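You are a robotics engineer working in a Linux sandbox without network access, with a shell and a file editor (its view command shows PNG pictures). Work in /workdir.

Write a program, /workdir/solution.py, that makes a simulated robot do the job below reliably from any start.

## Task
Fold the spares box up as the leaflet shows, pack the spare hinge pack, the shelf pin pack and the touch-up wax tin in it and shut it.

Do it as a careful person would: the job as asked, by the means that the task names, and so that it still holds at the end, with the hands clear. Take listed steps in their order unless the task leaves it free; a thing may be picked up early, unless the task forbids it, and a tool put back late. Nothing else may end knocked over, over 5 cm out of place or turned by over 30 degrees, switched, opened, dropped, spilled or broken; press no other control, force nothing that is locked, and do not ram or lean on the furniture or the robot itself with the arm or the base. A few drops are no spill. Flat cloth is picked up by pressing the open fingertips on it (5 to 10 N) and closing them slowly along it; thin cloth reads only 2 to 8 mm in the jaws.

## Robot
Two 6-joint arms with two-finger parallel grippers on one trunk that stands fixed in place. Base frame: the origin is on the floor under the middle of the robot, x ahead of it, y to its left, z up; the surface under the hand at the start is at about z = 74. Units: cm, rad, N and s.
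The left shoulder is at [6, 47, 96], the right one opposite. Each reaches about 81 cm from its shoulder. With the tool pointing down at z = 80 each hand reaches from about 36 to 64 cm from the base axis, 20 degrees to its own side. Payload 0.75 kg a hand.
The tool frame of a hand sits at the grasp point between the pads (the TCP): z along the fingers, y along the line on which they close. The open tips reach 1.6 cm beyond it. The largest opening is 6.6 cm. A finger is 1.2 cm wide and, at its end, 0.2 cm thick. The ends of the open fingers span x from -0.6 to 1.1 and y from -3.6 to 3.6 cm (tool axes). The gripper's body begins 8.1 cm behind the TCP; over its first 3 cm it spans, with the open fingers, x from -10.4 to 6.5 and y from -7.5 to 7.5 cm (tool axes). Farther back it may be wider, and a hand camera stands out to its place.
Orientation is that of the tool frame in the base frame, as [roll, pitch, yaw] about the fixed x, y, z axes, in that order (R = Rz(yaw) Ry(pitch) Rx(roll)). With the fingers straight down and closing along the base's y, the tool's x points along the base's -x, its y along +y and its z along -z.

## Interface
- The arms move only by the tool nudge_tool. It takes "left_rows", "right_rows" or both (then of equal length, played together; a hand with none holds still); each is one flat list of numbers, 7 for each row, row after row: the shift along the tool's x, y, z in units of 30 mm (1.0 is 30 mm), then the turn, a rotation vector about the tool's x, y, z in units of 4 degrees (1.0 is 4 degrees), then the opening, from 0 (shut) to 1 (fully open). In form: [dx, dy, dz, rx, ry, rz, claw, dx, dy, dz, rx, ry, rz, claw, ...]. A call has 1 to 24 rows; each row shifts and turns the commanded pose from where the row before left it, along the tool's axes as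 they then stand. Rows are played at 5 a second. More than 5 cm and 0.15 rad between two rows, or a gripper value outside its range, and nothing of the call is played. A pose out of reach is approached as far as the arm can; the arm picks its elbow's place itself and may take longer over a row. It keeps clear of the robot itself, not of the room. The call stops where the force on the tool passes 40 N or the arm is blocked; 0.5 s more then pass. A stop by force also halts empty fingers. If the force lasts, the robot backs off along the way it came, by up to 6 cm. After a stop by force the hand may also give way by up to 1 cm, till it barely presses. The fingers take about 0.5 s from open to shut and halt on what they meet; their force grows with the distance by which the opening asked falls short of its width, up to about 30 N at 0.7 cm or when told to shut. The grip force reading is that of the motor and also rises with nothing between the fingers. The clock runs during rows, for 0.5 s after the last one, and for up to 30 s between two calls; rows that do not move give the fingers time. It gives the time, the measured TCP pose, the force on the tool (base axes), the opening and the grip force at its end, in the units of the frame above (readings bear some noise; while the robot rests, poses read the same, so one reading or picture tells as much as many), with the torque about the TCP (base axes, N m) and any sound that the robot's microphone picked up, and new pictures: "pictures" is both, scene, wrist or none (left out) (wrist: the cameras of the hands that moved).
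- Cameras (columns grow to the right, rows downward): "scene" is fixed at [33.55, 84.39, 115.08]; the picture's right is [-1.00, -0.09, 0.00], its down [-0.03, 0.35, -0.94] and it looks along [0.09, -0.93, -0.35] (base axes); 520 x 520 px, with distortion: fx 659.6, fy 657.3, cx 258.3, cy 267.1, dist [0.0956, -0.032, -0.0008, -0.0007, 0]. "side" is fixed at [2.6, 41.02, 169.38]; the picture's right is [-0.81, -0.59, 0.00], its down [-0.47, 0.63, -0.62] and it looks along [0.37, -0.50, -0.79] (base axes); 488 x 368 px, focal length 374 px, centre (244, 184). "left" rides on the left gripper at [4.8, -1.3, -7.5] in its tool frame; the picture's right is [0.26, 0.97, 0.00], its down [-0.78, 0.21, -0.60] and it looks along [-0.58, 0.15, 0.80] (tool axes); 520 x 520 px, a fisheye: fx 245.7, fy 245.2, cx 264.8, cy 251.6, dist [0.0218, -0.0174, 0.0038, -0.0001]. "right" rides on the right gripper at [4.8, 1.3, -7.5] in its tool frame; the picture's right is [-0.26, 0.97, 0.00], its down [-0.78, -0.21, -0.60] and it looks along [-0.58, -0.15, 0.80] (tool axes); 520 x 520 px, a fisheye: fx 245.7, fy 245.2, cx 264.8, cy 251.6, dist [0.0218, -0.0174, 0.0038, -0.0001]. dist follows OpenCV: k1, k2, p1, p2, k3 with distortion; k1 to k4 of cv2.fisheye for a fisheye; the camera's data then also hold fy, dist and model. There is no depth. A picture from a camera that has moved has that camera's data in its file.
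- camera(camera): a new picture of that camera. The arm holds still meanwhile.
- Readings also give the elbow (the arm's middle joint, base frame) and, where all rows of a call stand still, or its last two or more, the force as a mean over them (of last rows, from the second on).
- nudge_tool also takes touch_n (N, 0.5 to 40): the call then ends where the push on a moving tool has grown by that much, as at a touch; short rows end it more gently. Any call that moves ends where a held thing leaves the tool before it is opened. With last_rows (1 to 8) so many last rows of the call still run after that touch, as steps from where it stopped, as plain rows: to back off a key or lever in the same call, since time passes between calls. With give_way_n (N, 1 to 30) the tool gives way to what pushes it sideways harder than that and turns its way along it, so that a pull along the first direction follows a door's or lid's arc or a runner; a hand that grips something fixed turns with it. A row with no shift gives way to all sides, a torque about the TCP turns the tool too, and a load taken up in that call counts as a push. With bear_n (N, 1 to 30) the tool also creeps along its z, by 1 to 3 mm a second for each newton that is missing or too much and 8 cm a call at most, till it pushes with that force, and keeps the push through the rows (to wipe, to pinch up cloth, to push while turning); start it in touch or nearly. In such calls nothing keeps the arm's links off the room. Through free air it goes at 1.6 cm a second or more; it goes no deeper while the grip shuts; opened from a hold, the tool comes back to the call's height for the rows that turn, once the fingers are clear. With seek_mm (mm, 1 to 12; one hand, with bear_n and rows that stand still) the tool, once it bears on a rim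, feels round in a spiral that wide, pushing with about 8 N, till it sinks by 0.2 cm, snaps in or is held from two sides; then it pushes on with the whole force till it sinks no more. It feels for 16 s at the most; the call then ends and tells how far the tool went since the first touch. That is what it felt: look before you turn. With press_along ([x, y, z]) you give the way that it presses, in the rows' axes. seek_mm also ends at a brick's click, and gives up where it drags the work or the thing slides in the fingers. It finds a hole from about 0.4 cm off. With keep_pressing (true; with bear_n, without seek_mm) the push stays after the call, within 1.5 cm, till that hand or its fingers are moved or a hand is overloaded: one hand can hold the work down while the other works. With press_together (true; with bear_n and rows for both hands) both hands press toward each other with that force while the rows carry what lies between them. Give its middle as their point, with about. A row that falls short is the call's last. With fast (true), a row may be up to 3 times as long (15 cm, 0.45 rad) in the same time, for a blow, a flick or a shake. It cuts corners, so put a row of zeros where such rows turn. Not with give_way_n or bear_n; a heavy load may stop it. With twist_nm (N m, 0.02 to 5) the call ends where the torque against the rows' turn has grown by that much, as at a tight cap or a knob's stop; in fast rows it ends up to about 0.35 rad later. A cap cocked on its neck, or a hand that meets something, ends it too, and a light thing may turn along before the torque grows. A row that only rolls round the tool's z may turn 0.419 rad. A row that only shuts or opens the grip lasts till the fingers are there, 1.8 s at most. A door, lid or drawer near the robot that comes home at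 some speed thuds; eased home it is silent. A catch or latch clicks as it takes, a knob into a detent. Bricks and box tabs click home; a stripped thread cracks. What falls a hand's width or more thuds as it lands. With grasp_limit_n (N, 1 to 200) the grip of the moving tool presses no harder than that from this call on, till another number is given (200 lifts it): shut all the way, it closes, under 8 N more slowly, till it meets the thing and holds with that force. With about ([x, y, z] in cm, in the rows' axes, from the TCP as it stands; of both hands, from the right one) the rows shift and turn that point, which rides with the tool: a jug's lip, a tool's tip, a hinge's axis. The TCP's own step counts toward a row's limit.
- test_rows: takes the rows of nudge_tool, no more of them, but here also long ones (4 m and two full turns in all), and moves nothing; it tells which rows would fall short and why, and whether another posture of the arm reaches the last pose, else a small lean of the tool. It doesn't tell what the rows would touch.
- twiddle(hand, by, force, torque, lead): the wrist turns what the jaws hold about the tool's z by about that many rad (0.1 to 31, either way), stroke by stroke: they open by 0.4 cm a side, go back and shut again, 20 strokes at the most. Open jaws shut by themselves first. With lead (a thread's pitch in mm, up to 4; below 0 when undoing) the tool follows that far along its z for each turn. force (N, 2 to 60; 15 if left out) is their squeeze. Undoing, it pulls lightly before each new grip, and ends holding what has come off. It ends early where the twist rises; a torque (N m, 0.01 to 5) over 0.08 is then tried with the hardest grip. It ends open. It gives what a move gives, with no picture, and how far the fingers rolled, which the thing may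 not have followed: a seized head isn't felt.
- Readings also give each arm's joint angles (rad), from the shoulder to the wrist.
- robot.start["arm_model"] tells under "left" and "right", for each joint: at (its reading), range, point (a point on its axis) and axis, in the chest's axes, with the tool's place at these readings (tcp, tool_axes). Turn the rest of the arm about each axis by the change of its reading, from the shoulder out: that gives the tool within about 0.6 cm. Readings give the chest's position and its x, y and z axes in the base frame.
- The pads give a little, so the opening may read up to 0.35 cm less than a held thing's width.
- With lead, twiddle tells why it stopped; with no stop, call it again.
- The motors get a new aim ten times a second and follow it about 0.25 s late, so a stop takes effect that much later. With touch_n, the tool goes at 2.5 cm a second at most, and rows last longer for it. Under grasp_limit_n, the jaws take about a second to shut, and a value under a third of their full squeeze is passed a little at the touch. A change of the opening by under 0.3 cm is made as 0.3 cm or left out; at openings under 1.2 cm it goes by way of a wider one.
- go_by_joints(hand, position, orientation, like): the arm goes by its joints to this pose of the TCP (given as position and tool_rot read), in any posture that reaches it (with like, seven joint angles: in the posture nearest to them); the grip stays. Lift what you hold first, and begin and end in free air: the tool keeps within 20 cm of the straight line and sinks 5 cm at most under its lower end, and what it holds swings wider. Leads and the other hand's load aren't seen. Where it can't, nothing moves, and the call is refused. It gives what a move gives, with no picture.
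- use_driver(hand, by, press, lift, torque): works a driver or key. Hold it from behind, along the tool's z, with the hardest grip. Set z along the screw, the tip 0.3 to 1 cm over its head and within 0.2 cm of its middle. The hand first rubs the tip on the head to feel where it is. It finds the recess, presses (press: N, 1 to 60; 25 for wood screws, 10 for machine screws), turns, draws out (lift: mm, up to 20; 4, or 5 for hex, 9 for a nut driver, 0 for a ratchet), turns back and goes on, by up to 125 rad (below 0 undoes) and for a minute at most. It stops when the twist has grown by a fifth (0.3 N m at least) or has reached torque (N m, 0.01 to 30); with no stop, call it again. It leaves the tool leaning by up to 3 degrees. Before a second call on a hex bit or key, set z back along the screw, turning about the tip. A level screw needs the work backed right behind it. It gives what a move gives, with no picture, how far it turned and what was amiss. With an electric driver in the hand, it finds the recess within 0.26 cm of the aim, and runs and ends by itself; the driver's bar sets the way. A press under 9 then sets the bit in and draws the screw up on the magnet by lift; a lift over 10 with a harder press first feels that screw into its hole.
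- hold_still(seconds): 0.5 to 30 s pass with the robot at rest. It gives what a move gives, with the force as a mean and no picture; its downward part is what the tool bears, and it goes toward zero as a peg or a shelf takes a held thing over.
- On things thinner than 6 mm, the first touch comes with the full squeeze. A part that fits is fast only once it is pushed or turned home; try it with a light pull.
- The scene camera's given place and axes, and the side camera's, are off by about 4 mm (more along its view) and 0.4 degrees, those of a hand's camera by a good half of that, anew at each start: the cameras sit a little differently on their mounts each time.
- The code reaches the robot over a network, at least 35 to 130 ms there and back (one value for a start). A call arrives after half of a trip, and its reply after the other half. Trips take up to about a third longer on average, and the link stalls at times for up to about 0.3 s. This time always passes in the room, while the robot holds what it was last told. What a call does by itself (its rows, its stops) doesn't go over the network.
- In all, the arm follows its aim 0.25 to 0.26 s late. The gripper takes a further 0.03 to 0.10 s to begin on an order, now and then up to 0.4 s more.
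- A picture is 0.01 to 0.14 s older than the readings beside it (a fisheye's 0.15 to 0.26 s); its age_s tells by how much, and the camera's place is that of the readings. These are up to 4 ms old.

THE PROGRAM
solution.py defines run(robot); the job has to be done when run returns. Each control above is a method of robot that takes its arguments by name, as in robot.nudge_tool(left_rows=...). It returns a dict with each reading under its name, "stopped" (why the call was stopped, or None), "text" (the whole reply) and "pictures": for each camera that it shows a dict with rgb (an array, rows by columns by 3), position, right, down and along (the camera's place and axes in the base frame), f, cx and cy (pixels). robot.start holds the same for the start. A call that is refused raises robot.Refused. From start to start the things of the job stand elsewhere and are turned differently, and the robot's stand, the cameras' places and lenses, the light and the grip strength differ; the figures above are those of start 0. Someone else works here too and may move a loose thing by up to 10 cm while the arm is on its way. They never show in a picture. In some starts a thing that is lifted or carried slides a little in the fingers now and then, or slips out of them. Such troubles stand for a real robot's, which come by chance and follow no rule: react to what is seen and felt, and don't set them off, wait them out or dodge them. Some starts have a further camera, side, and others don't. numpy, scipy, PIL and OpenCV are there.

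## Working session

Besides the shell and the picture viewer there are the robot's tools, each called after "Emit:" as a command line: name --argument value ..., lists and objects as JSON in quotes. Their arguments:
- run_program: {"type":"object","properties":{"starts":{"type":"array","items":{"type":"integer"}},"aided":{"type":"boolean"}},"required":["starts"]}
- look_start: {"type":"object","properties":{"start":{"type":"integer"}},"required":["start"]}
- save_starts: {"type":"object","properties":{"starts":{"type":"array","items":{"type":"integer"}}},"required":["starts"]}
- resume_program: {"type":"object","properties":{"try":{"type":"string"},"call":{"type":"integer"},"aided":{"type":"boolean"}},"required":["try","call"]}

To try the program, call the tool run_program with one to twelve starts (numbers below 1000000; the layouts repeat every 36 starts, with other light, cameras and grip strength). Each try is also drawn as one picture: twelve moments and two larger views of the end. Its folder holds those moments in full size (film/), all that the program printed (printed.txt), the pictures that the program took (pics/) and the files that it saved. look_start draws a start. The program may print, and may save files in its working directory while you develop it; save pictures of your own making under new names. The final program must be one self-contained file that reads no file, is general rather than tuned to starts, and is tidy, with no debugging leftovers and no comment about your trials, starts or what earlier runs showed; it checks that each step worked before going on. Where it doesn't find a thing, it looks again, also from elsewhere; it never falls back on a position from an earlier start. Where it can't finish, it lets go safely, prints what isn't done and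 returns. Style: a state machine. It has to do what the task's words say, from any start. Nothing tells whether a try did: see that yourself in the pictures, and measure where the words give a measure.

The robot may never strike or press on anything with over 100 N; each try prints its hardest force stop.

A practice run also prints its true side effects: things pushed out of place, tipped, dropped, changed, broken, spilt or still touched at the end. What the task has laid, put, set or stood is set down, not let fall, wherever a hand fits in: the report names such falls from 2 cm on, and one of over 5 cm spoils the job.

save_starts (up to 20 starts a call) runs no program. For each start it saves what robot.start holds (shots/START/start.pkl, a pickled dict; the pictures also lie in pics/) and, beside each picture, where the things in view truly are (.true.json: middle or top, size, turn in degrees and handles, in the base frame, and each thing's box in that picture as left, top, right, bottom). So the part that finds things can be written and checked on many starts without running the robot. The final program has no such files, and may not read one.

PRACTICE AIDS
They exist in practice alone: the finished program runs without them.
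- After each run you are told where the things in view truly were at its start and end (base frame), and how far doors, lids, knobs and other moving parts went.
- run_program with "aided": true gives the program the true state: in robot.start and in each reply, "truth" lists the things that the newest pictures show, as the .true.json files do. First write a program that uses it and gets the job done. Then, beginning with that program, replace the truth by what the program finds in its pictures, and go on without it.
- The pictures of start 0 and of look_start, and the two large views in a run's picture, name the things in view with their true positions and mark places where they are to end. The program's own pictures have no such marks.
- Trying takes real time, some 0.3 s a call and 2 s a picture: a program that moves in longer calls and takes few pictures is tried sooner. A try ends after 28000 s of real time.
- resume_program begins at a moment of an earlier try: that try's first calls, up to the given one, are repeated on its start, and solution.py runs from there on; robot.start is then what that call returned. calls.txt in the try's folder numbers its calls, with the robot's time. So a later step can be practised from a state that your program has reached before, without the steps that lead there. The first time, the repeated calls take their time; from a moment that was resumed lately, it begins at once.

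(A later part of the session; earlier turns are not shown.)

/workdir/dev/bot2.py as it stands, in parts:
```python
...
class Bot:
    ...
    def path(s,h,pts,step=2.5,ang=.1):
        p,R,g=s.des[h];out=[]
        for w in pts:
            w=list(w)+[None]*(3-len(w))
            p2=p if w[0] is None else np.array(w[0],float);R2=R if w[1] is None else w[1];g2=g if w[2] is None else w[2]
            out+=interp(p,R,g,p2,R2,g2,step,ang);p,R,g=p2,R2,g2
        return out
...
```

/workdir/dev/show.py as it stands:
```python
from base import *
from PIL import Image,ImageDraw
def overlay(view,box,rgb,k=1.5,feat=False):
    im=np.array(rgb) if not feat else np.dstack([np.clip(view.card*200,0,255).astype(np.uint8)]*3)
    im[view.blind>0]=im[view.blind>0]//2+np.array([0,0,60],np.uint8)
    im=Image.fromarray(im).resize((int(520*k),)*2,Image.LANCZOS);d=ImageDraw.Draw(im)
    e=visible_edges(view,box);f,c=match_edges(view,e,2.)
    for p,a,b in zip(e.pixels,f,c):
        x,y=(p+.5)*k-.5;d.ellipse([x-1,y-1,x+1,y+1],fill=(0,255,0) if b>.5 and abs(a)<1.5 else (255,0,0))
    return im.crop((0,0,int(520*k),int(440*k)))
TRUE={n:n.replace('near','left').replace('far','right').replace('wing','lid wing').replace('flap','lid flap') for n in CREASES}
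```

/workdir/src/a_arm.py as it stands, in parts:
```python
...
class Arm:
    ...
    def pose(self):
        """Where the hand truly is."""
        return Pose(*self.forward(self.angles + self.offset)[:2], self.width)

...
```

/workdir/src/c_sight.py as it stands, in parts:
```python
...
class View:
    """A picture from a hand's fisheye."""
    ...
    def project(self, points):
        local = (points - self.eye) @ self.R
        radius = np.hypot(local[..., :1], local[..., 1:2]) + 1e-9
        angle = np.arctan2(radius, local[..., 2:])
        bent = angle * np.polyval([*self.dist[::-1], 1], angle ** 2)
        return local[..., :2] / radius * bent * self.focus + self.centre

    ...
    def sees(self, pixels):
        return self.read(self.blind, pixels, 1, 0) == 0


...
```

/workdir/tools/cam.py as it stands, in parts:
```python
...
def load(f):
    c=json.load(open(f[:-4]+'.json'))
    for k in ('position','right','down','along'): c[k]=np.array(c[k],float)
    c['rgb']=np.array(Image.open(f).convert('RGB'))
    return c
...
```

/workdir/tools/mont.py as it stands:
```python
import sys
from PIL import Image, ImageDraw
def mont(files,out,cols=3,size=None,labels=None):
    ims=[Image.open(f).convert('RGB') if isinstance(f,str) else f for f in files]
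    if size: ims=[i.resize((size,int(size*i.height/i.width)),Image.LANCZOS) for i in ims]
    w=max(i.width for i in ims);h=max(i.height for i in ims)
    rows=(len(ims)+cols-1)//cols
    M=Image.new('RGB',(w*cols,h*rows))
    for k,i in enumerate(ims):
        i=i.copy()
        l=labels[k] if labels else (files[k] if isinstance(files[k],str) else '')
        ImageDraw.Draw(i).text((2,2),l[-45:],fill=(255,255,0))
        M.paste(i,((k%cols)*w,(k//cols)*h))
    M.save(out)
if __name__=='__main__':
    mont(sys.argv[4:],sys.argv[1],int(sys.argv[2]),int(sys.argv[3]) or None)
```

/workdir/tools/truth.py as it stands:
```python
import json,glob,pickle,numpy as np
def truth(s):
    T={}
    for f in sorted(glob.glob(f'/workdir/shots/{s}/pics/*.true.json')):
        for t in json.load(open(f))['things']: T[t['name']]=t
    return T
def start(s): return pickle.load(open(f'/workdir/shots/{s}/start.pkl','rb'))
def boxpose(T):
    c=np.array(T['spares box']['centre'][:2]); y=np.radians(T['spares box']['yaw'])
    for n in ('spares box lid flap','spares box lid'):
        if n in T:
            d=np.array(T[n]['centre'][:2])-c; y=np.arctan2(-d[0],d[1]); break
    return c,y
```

```bash
cd /workdir; for r in 025 026 051; do echo "== $r"; sed -n '/^FROM/p;/^def job/,$p' runs/${r}_start35/solution.py; done; cat runs/029_start35/printed.txt | cut -c1-260 | head -40; cat runs/040_start35/printed.txt runs/047_start35/printed.txt| cut -c1-400 | head -40
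```

```text
== 025
def job(s):
    F,B=s.front,s.back
    for arm,name,args in((B,'lid flap',((0,30.27),(0,1),(-1,0),4.43)),(B,'right lid wing',((9.2,23.5),(1,0),(0,1),4.5)),(B,'left lid wing',((-9.2,23.5),(-1,0),(0,1),4.5)),(F,'right side',((9.65,-4),(1,0),(0,-1),5.33)),(F,'inner wall',((0,-14.65),(0,-1),(-1,0),4.95))):
        if name=='right side':s.park(B)
        c=Crease(s.box,*args);s.rig.swing(arm,c.mid(c.at(1.5,8),0,OPEN),rest=3);print(name,end=' ')
        for k in range(5):
            s.spy.camera(camera=arm.name);s.truth();c=Crease(s.box,*args);a=s.box.angle[name];print(f'{a:.0f}',end=' ')
            if a>12:break
            lift(s,arm,c,name,a)
        s.spy.say()
== 026
def job(s):
    F,B=s.front,s.back
    s.flange(F,'right side',tries=3)
    s.flange(F,'right side',want=120,tries=2,dwell=25)
    s.drag(40,-5,4);s.park(B)
    s.flange(F,'left side')
== 051
FROM='047',579
def job(s):
    F,B=s.front,s.back
    s.shut4(B,F)
[6.56 1N 145][6.56 1N 158]#211 pushed rs=94 rfe=-37 rbe=-37 in=28 flap=25? lw=13? rw=16? | 36.2 -5.5 -12 
#216  rs=94 rfe=-37 rbe=-37? in=28 flap=25 lw=13 rw=16 | 36.3 -5.5 -12 
#221 dragged rs=93 rfe=-37 rbe=-37? in=28 flap=25 lw=13 rw=16 | 39.1 -5.1 -3 
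left side  0[5.13 7N 36] 11[4.78 10N 66] 32#242 ls=32 rs=93 rfe=-36? rbe=-37? in=27 flap=25 lw=13 rw=16? | 40.5 -4.7 -3 
[6.59 0N 150][6.59 0N 158]#260 pushed ls=94 rs=93 lfe=-38 rfe=-36 lbe=-38 rbe=-37 in=27 flap=25? lw=13? rw=16? | 40.6 -4.7 -3 
[0.00 2N 91][0.00 2N 134]#279 ear ls=94 rs=91 lfe=-38 rfe=81 lbe=-38? rbe=-11 in=27 flap=25? lw=13? rw=16 | 40.8 -4.9 -2 
[0.00 15N 97][0.00 14N 139]#298 ear ls=90 rs=91 lfe=83 rfe=81 lbe=-14 rbe=-22? in=27 flap=25? lw=14 rw=16? | 40.7 -5.3 -3 
Traceback (most recent call last):
  File "solution.py", line 6, in run
    try: job(j)
         ~~~^^^
  File "solution.py", line 20, in job
    s.park(pusher);s.clamp(holder,su,-6*sv);s.ear2(pusher,su,sv,146,lean=22 if su>0 else 12,dwell=15);s.unclamp(holder)
                                            ~~~~~~^^^^^^^^^^^^^^^^^^^^^^^^^^^^^^^^^^^^^^^^^^^^^^^^^^^
  File "/workdir/dev/job2.py", line 64, in ear2
    t0=rest-20;p=at(t0);rig.swing(arm,p._replace(p=np.r_[p.p[:2],82]),rest=0);rig.go(arm,p,step=1.2,rest=0)
                        ~~~~~~~~~^^^^^^^^^^^^^^^^^^^^^^^^^^^^^^^^^^^^^^^^^^^^
  File "/workdir/src/a_arm.py", line 275, in swing
    self.play({arm: arm.sweep(pose)}, **options)
                    ~~~~~~~~~^^^^^^
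  File "/workdir/src/a_arm.py", line 201, in sweep
    first, last = self.inverse(self.aim), self.solve(pose)
                                          ~~~~~~~~~~^^^^^^
  File "/workdir/src/a_arm.py", line 159, in solve
    raise Fault(f"the {self.name} hand can't reach {np.round(pose.p, 1)}")
base.Fault: the left hand can't reach [54.7  4.  82. ]
72 14 62 0.0 11N [-0.   0.1] | 37 4 33 0.0 11N [ 0.1 -0.2] | 
41 12 28 0.6 25N [-0.3 -0.2] | 24 63 30 0.4 25N [-0.1  0.2] | 12 95 35 0.3 25N [0.  0.2] | 
22 56 25 5.0 0N [ 0.1 -0.2] | 
83 56 25 6.6 0N [-0.2 -0.3] | 84 60 31 3.9 1N [-0.1 -0.1] | 86 73 43 3.4 0N [-0.1  0.1] | 88 89 53 3.4 1N [0.1 0.2] | 89 96 59 3.4 1N [0.1 0. ] | 89 89 74 2.3 14N [ 0.3 -0. ] | 90 70 109 1.0 20N [0.3 0.1] | 
90 71 109 0.8 23N [0.2 0.1] | []
90 70 109 3.0 0N [-0.1  0.1] | #330 wall ls=90 rs=90 lfe=90 rfe=90 lbe=-25 rbe=-22 fw=90 top=70 in=109 flap=25? lw=14? rw=16? | 40.7 -5.5 -3 
#459  ls=90 rs=90 lfe=90? rfe=90? lbe=88 rbe=86 fw=90 top=80 in=99 flap=25 lw=33 rw=35? | 39.7 -10.8 1 
#465 slid ls=90 rs=90 lfe=90? rfe=90? lbe=88 rbe=86 fw=90 top=80 in=99 flap=25 lw=33 rw=35? | 39.1 -5.3 0 
0 24 26 33 35 [ 0.5 -0.1] | 0 25 26 33 35 [ 0.4 -0.2] | 75 23 26 33 35 [ 0.2 -0.2] | #479 up ls=90 rs=90 lfe=90 rfe=90? lbe=88 rbe=86 fw=90 top=80 in=99 bw=32 lid=9 flap=26 lw=33? rw=35? | 39.2 -5.2 0 
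32 -0 26 33 35 [0.1 0.1] | #484 laid ls=90 rs=90 lfe=90? rfe=90 lbe=88 rbe=86 fw=90 top=80 in=99 lid=2 flap=26 lw=33? rw=35? | 39.2 -5.2 0 
#492  ls=90 rs=90 lfe=90? rfe=90? lbe=88 rbe=86 fw=90? top=80 in=99 flap=26 lw=33 rw=35 | 39.2 -5.2 0 2
[6.56 2N 139]#502 pushed ls=90 rs=90 lfe=90? rfe=90? lbe=88 rbe=86 fw=90? top=80 in=99 flap=26 lw=33 rw=90 | 39.5 -5.0 3 2
[6.53 2N 146]#512 pushed ls=90 rs=90 lfe=90? rfe=90? lbe=88 rbe=86 fw=90? top=80 in=99 flap=26 lw=89 rw=90 | 39.4 -5.2 2 2
[6.53 1N 123]#520 pushed ls=90 rs=90 lfe=90? rfe=90? lbe=88 rbe=86 fw=90 top=80 in=99 flap=62 lw=89 rw=90 | 39.4 -5.2 2 2
#524  ls=90 rs=90 lfe=90? rfe=90? lbe=88 rbe=86 fw=90 top=80 in=99 bw=2 lid=3 flap=62 lw=89 rw=90 | 39.4 -5.2 2 
spare hinge pack 4.94 20.0 [-0.09 -0.   -0.28] #535  ls=90 rs=90 lfe=90? rfe=90? lbe=88 rbe=86 fw=90 top=80 in=99 bw=2 lid=3 flap=62 lw=89 rw=90? | 39.4 -5.2 2 
[ 3.28 -0.52  1.5 ]
shelf pin pack 4.13 18.7 [-0.01 -0.13 -0.14] #546  ls=90 rs=90 lfe=90? rfe=90? lbe=88 rbe=86 fw=90 top=80 in=99 bw=2 lid=3 flap=62 lw=89 rw=90? | 39.4 -5.2 2 
[-3.91 -2.96  1.4 ]
touch-up wax tin 4.32 18.0 [-0.16  0.15 -0.27] #558  ls=90 rs=90 lfe=90 rfe=90? lbe=88 rbe=86 fw=90 top=80 in=99 bw=2 lid=3 flap=62? lw=89 rw=90? | 39.4 -5.2 2 
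[-4.01  2.65  1.5 ]
#565  ls=90 rs=90 lfe=90 rfe=90? lbe=88 rbe=86 fw=90 top=80 in=99 bw=2? lid=3 flap=62 lw=89 rw=90? | 39.4 -5.2 2 
2 10 60 89 90 [-0.2 -0.2] | #573 lifted ls=90 rs=90 lfe=90? rfe=90 lbe=88 rbe=86? fw=90 top=80 in=99 bw=2? lid=6 flap=60 lw=89 rw=90 | 39.4 -4.7 2 
30 10 60 89 90 [ 0.1 -0.1] | 50 14 60 89 90 [ 0.3 -0.2] | 77 16 60 89 90 [ 0.2 -0.3] | 90 44 60 89 90 [0.1 0.1] | 90 66 60 89 90 [0. 0.] | #584  ls=90? rs=90 lfe=90? rfe=90 lbe=90? rbe=90 fw=90 top=80 in=99 bw=90 lid=66 flap=60 lw=89 rw=90 | 39.5 -4.9 2 
90 66 63 89 90 [ 0.2 -0.1] | 90 65 83 89 90 [-0.7 -0.6] | 90 67 83 89 90 [-0.2  1.8] | 87 89 -28 89 90 [-0.1  0.4] | 88 92 -28 89 90 [ 0.1 -0. ] | 88 92 -25 89 90 [ 0.1 -0. ] | 87 87 1 89 90 [ 0.1 -0.4] | 87 86 1 89 90 [ 0.1 -0.4] | #596  ls=90 rs=90 lfe=90? rfe=90 lbe=90? rbe=89? fw=90 top=80 in=99 bw=80 lid=58 lw=89 rw=90 | 39.6 -5.1 1 
```

```bash
cd /workdir; python3 - <<'E'
import sys,glob;sys.path[:0]=['tools']
from mont import mont
S=[14,34,1,22,31,33,3,11,0,20,8,16]
mont([glob.glob(f'shots/{s}/pics/*side.png')[0] if glob.glob(f'shots/{s}/pics/*side.png') else glob.glob(f'shots/{s}/pics/*scene.png')[0] for s in S],'v/m.png',4,400,labels=list(map(str,S)))
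E
```

```text
(no output)
```

View /workdir/v/m.png

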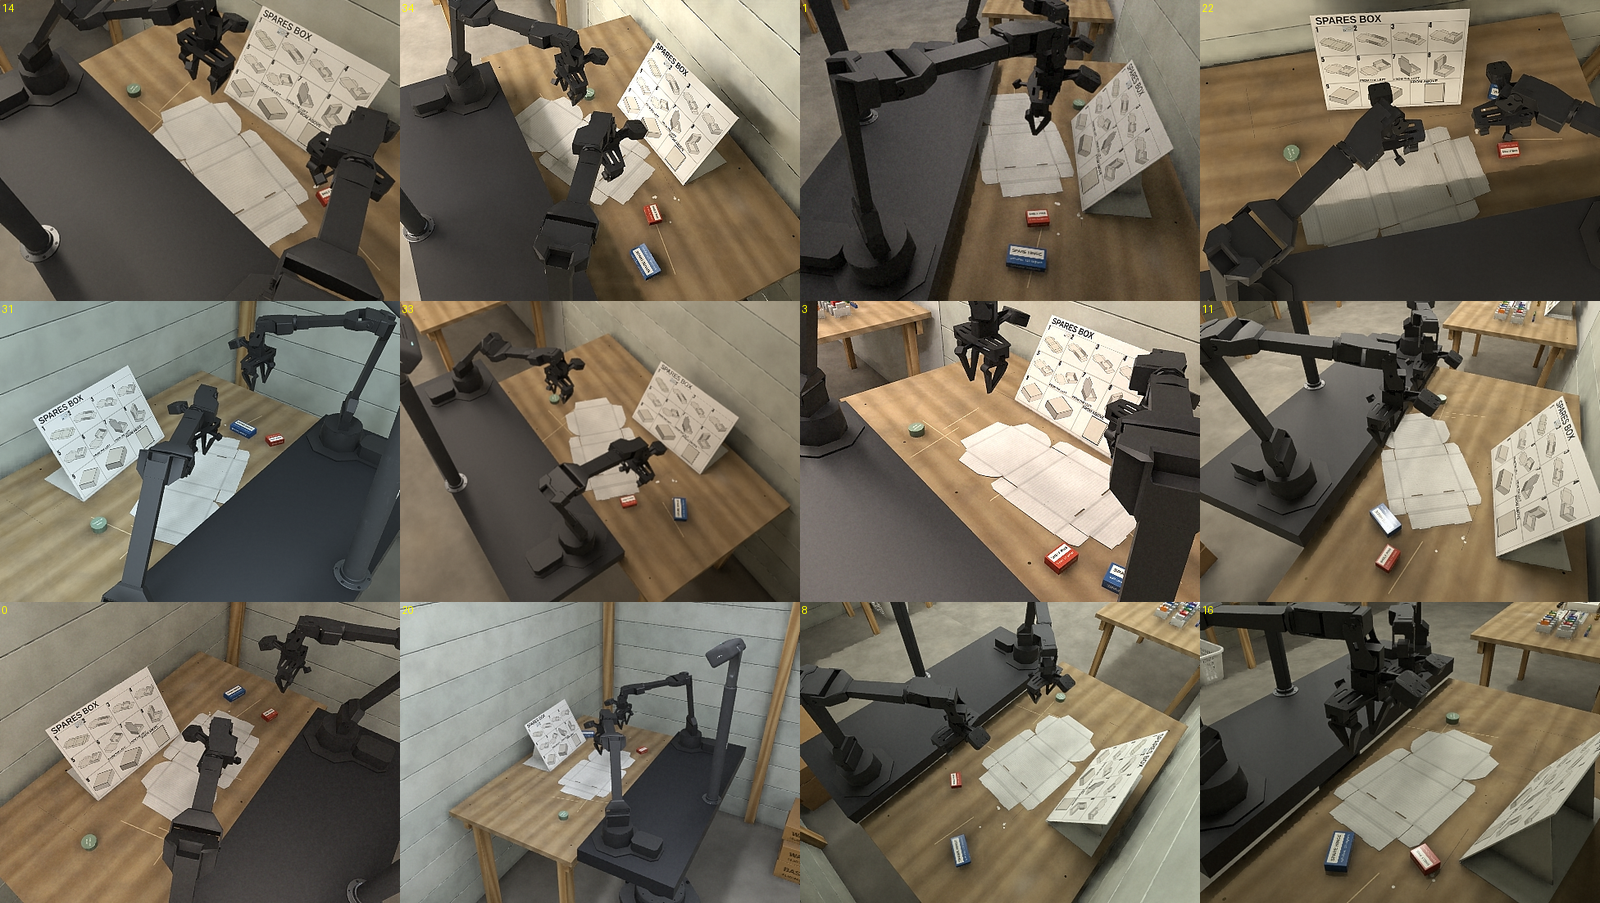

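```bash
cd /workdir; cat > /tmp/col.py <<'E'
import sys,time,json;sys.path[:0]=['/workdir/dev','/workdir/tools']
from show import *
from mont import mont
import truth
crops=[];Q=[]
for s in range(36):
    st=truth.start(s);T=truth.truth(s)
    for n in('left','right'):
        arm=Arm(n,st);v=View(arm,st['pictures'][n]);Q.append(np.r_[arm.pose.p,np.degrees(arm.angles)])
        if s%6==0:print(s,n,v.tones[0].round(),round(v.tones[1],2))
        for t in json.load(open(f'shots/{s}/pics/000_{n}.true.json'))['things']:
            if t['name'].startswith('spares') or 'leaf' in t['name']:continue
            c=v.project(np.array(t['centre']));x,y=c.astype(int)
            if v.sees(c[None])[0] and 40<x<480 and 40<y<480 and np.linalg.norm(v.eye-t['centre'])<52:
                crops.append((t['name'],Image.fromarray(np.clip(v.colour[y-40:y+40,x-40:x+40]*220,0,255).astype(np.uint8)).resize((120,120),Image.LANCZOS),s))
crops.sort(key=lambda c:c[0]);print(len(crops));mont([c[1] for c in crops],'v/m.png',12,None,labels=[str(c[2]) for c in crops])
Q=np.array(Q)
for k in(0,1):print(Q[k::2].min(0),Q[k::2].max(0))
E
python3 /tmp/col.py
```

```text
0 left [243. 234. 210.] 0.66
0 right [217. 205. 184.] 0.65
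6 left [199. 197. 185.] 0.67
6 right [234. 238. 223.] 0.66
12 left [196. 197. 188.] 0.67
12 right [184. 185. 173.] 0.65
18 left [202. 210. 199.] 0.68
18 right [197. 200. 194.] 0.66
24 left [252. 249. 226.] 0.66
24 right [203. 204. 186.] 0.64
30 left [209. 202. 183.] 0.66
30 right [190. 183. 163.] 0.64
88
[ 27.73  -3.19  92.75 -65.78  16.67  25.61  -0.29  80.62 -65.37] [ 39.94  17.39 105.32 -42.91  51.11  83.59   0.11 111.73 -42.69]
[ 26.37 -46.34  95.08   1.09 -26.41  77.18  -0.11  73.4    1.09] [ 44.76 -15.37 105.98  50.88  14.32 120.61   0.11  94.48  50.59]
```

View /workdir/v/m.png

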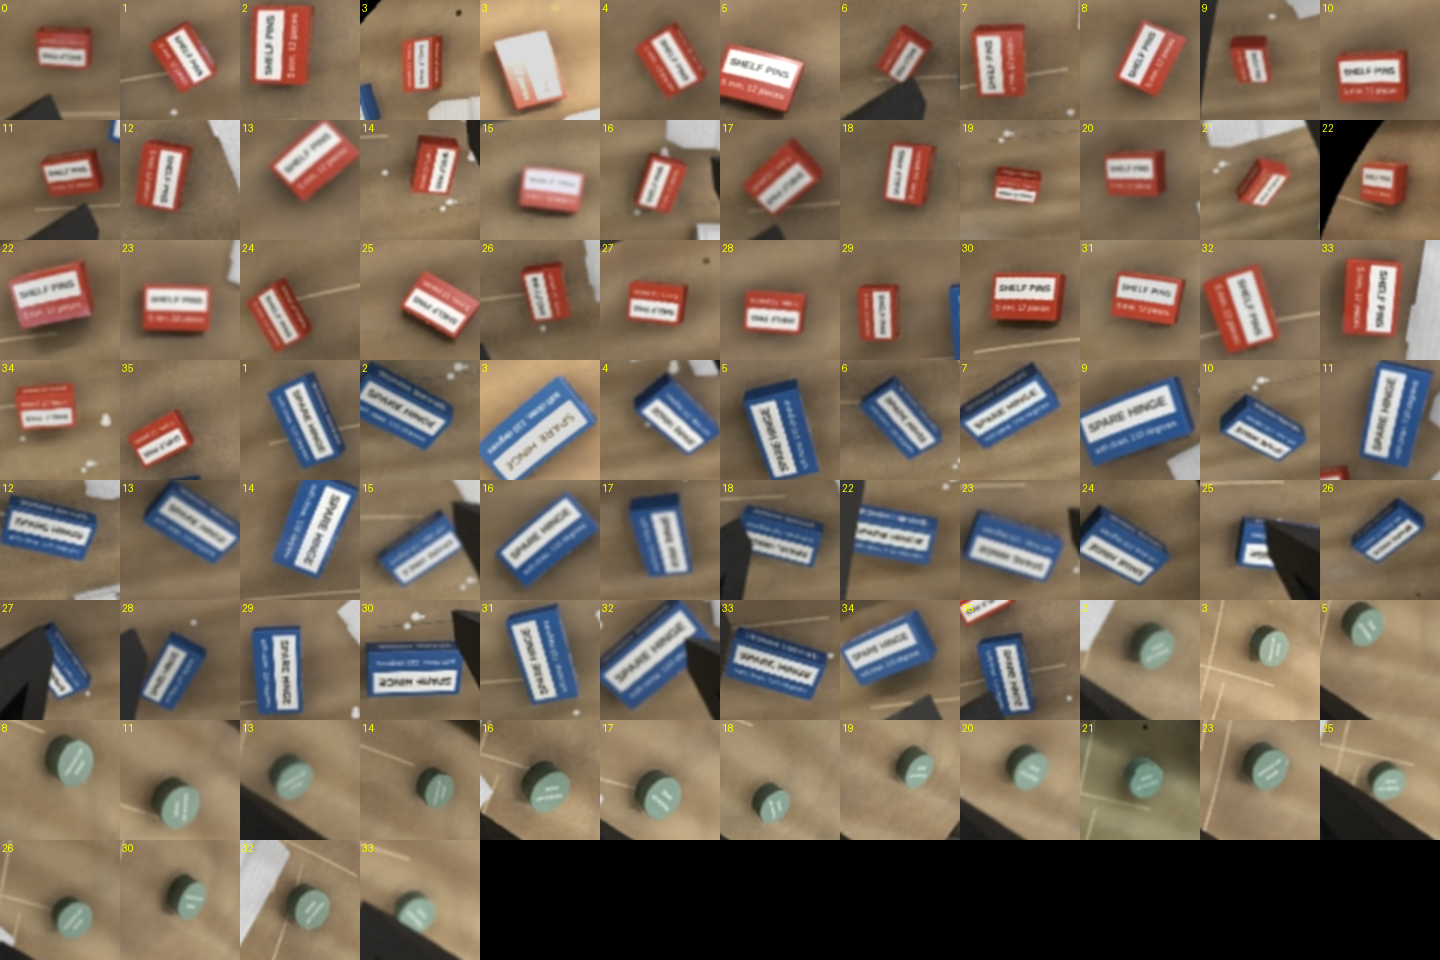

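```bash
cd /workdir; cat runs/051_start35/printed.txt runs/052_start35/printed.txt | sed 's/ls=[^|]*bw=/bw=/g' | cut -c1-900; grep -n "click" runs/043_start35/printed.txt | cut -c1-200;  cat runs/043_start35/printed.txt | sed 's/ls=[^|]*fw=/fw=/g;s/flap=[^ ]* lw=[^ ]* rw=[^ ]*//' | cut -c1-200 | head -14
```

```text
90 37 60 89 90 [ 0.5 -0.1] | 90 61 60 89 90 [0.  0.3] | #585  bw=90 lid=62 flap=60 lw=89 rw=90 | 39.5 -5.0 2 
90 62 60 89 90 [ 0.2 -0.1] | 90 61 68 89 90 [-0.3 -0.4] | 90 59 81 89 90 [-0.7 -0.5] | 90 60 86 89 90 [-0.   0.9] | 90 62 90 89 90 [-0.2  1.4] | 88 84 -9 89 90 [-0.2  1. ] | 87 88 -33 89 90 [-0.2  1. ] | 87 81 2 89 90 [ 0.  -0.4] | 86 81 2 89 90 [ 0.  -0.4] | #598  bw=65 lid=57 flap=2 lw=89 rw=90 | 39.6 -5.0 3 
#586  bw=90 lid=62 flap=60 lw=89 rw=90 | 39.5 -5.0 2 
90 70 60 89 90 [ 0.2 -0. ] | 90 70 66 89 90 [ 0.1 -0.1] | 88 74 87 89 90 [-0.2 -0. ] | 86 76 100 89 90 [-0.9 -0.1] | #592  bw=86 lid=76 flap=100 lw=89 rw=90 | 39.5 -5.0 2 
86 79 104 89 90 [0.2 0.2] | 87 86 92 88 89 [0.2 0.2] | 90 92 88 88 89 [-0.2  0.5] | 90 92 88 88 89 [-0.2  0.5] | 88 95 85 88 89 [-0.  -0.3] | 88 95 85 88 89 [-0.  -0.3] | #602  bw=88 lid=95 flap=85 lw=88 rw=89 | 39.6 -4.9 3 
5:ls=90 rs=90 lfe=90? rfe=90? lbe=-25 rbe=-22 fw=90 top=80 in=101 bw=2 flap=25 lw=14 rw=16? 0.97 ['heard: click, click']
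fw=90 top=70 in=110  0.84 []
#352  fw=90 top=70 in=110  | 40.6 -5.8 -3 
fw=90 top=70 in=109  1.24 []
fw=90 top=71 in=109  0.84 []
fw=90 top=80 in=101 bw=2  0.97 ['heard: click, click']
fw=90 top=79 in=100  1.24 []
fw=90 top=80 in=101  0.84 []
fw=90 top=80 in=100  0.97 []
fw=90 top=80 in=100  1.24 []
fw=90 top=80 in=101  0.86 []
fw=90 top=80 in=101  0.97 []
#376  fw=90 top=79 in=100  | 40.7 -6.0 -4 
```

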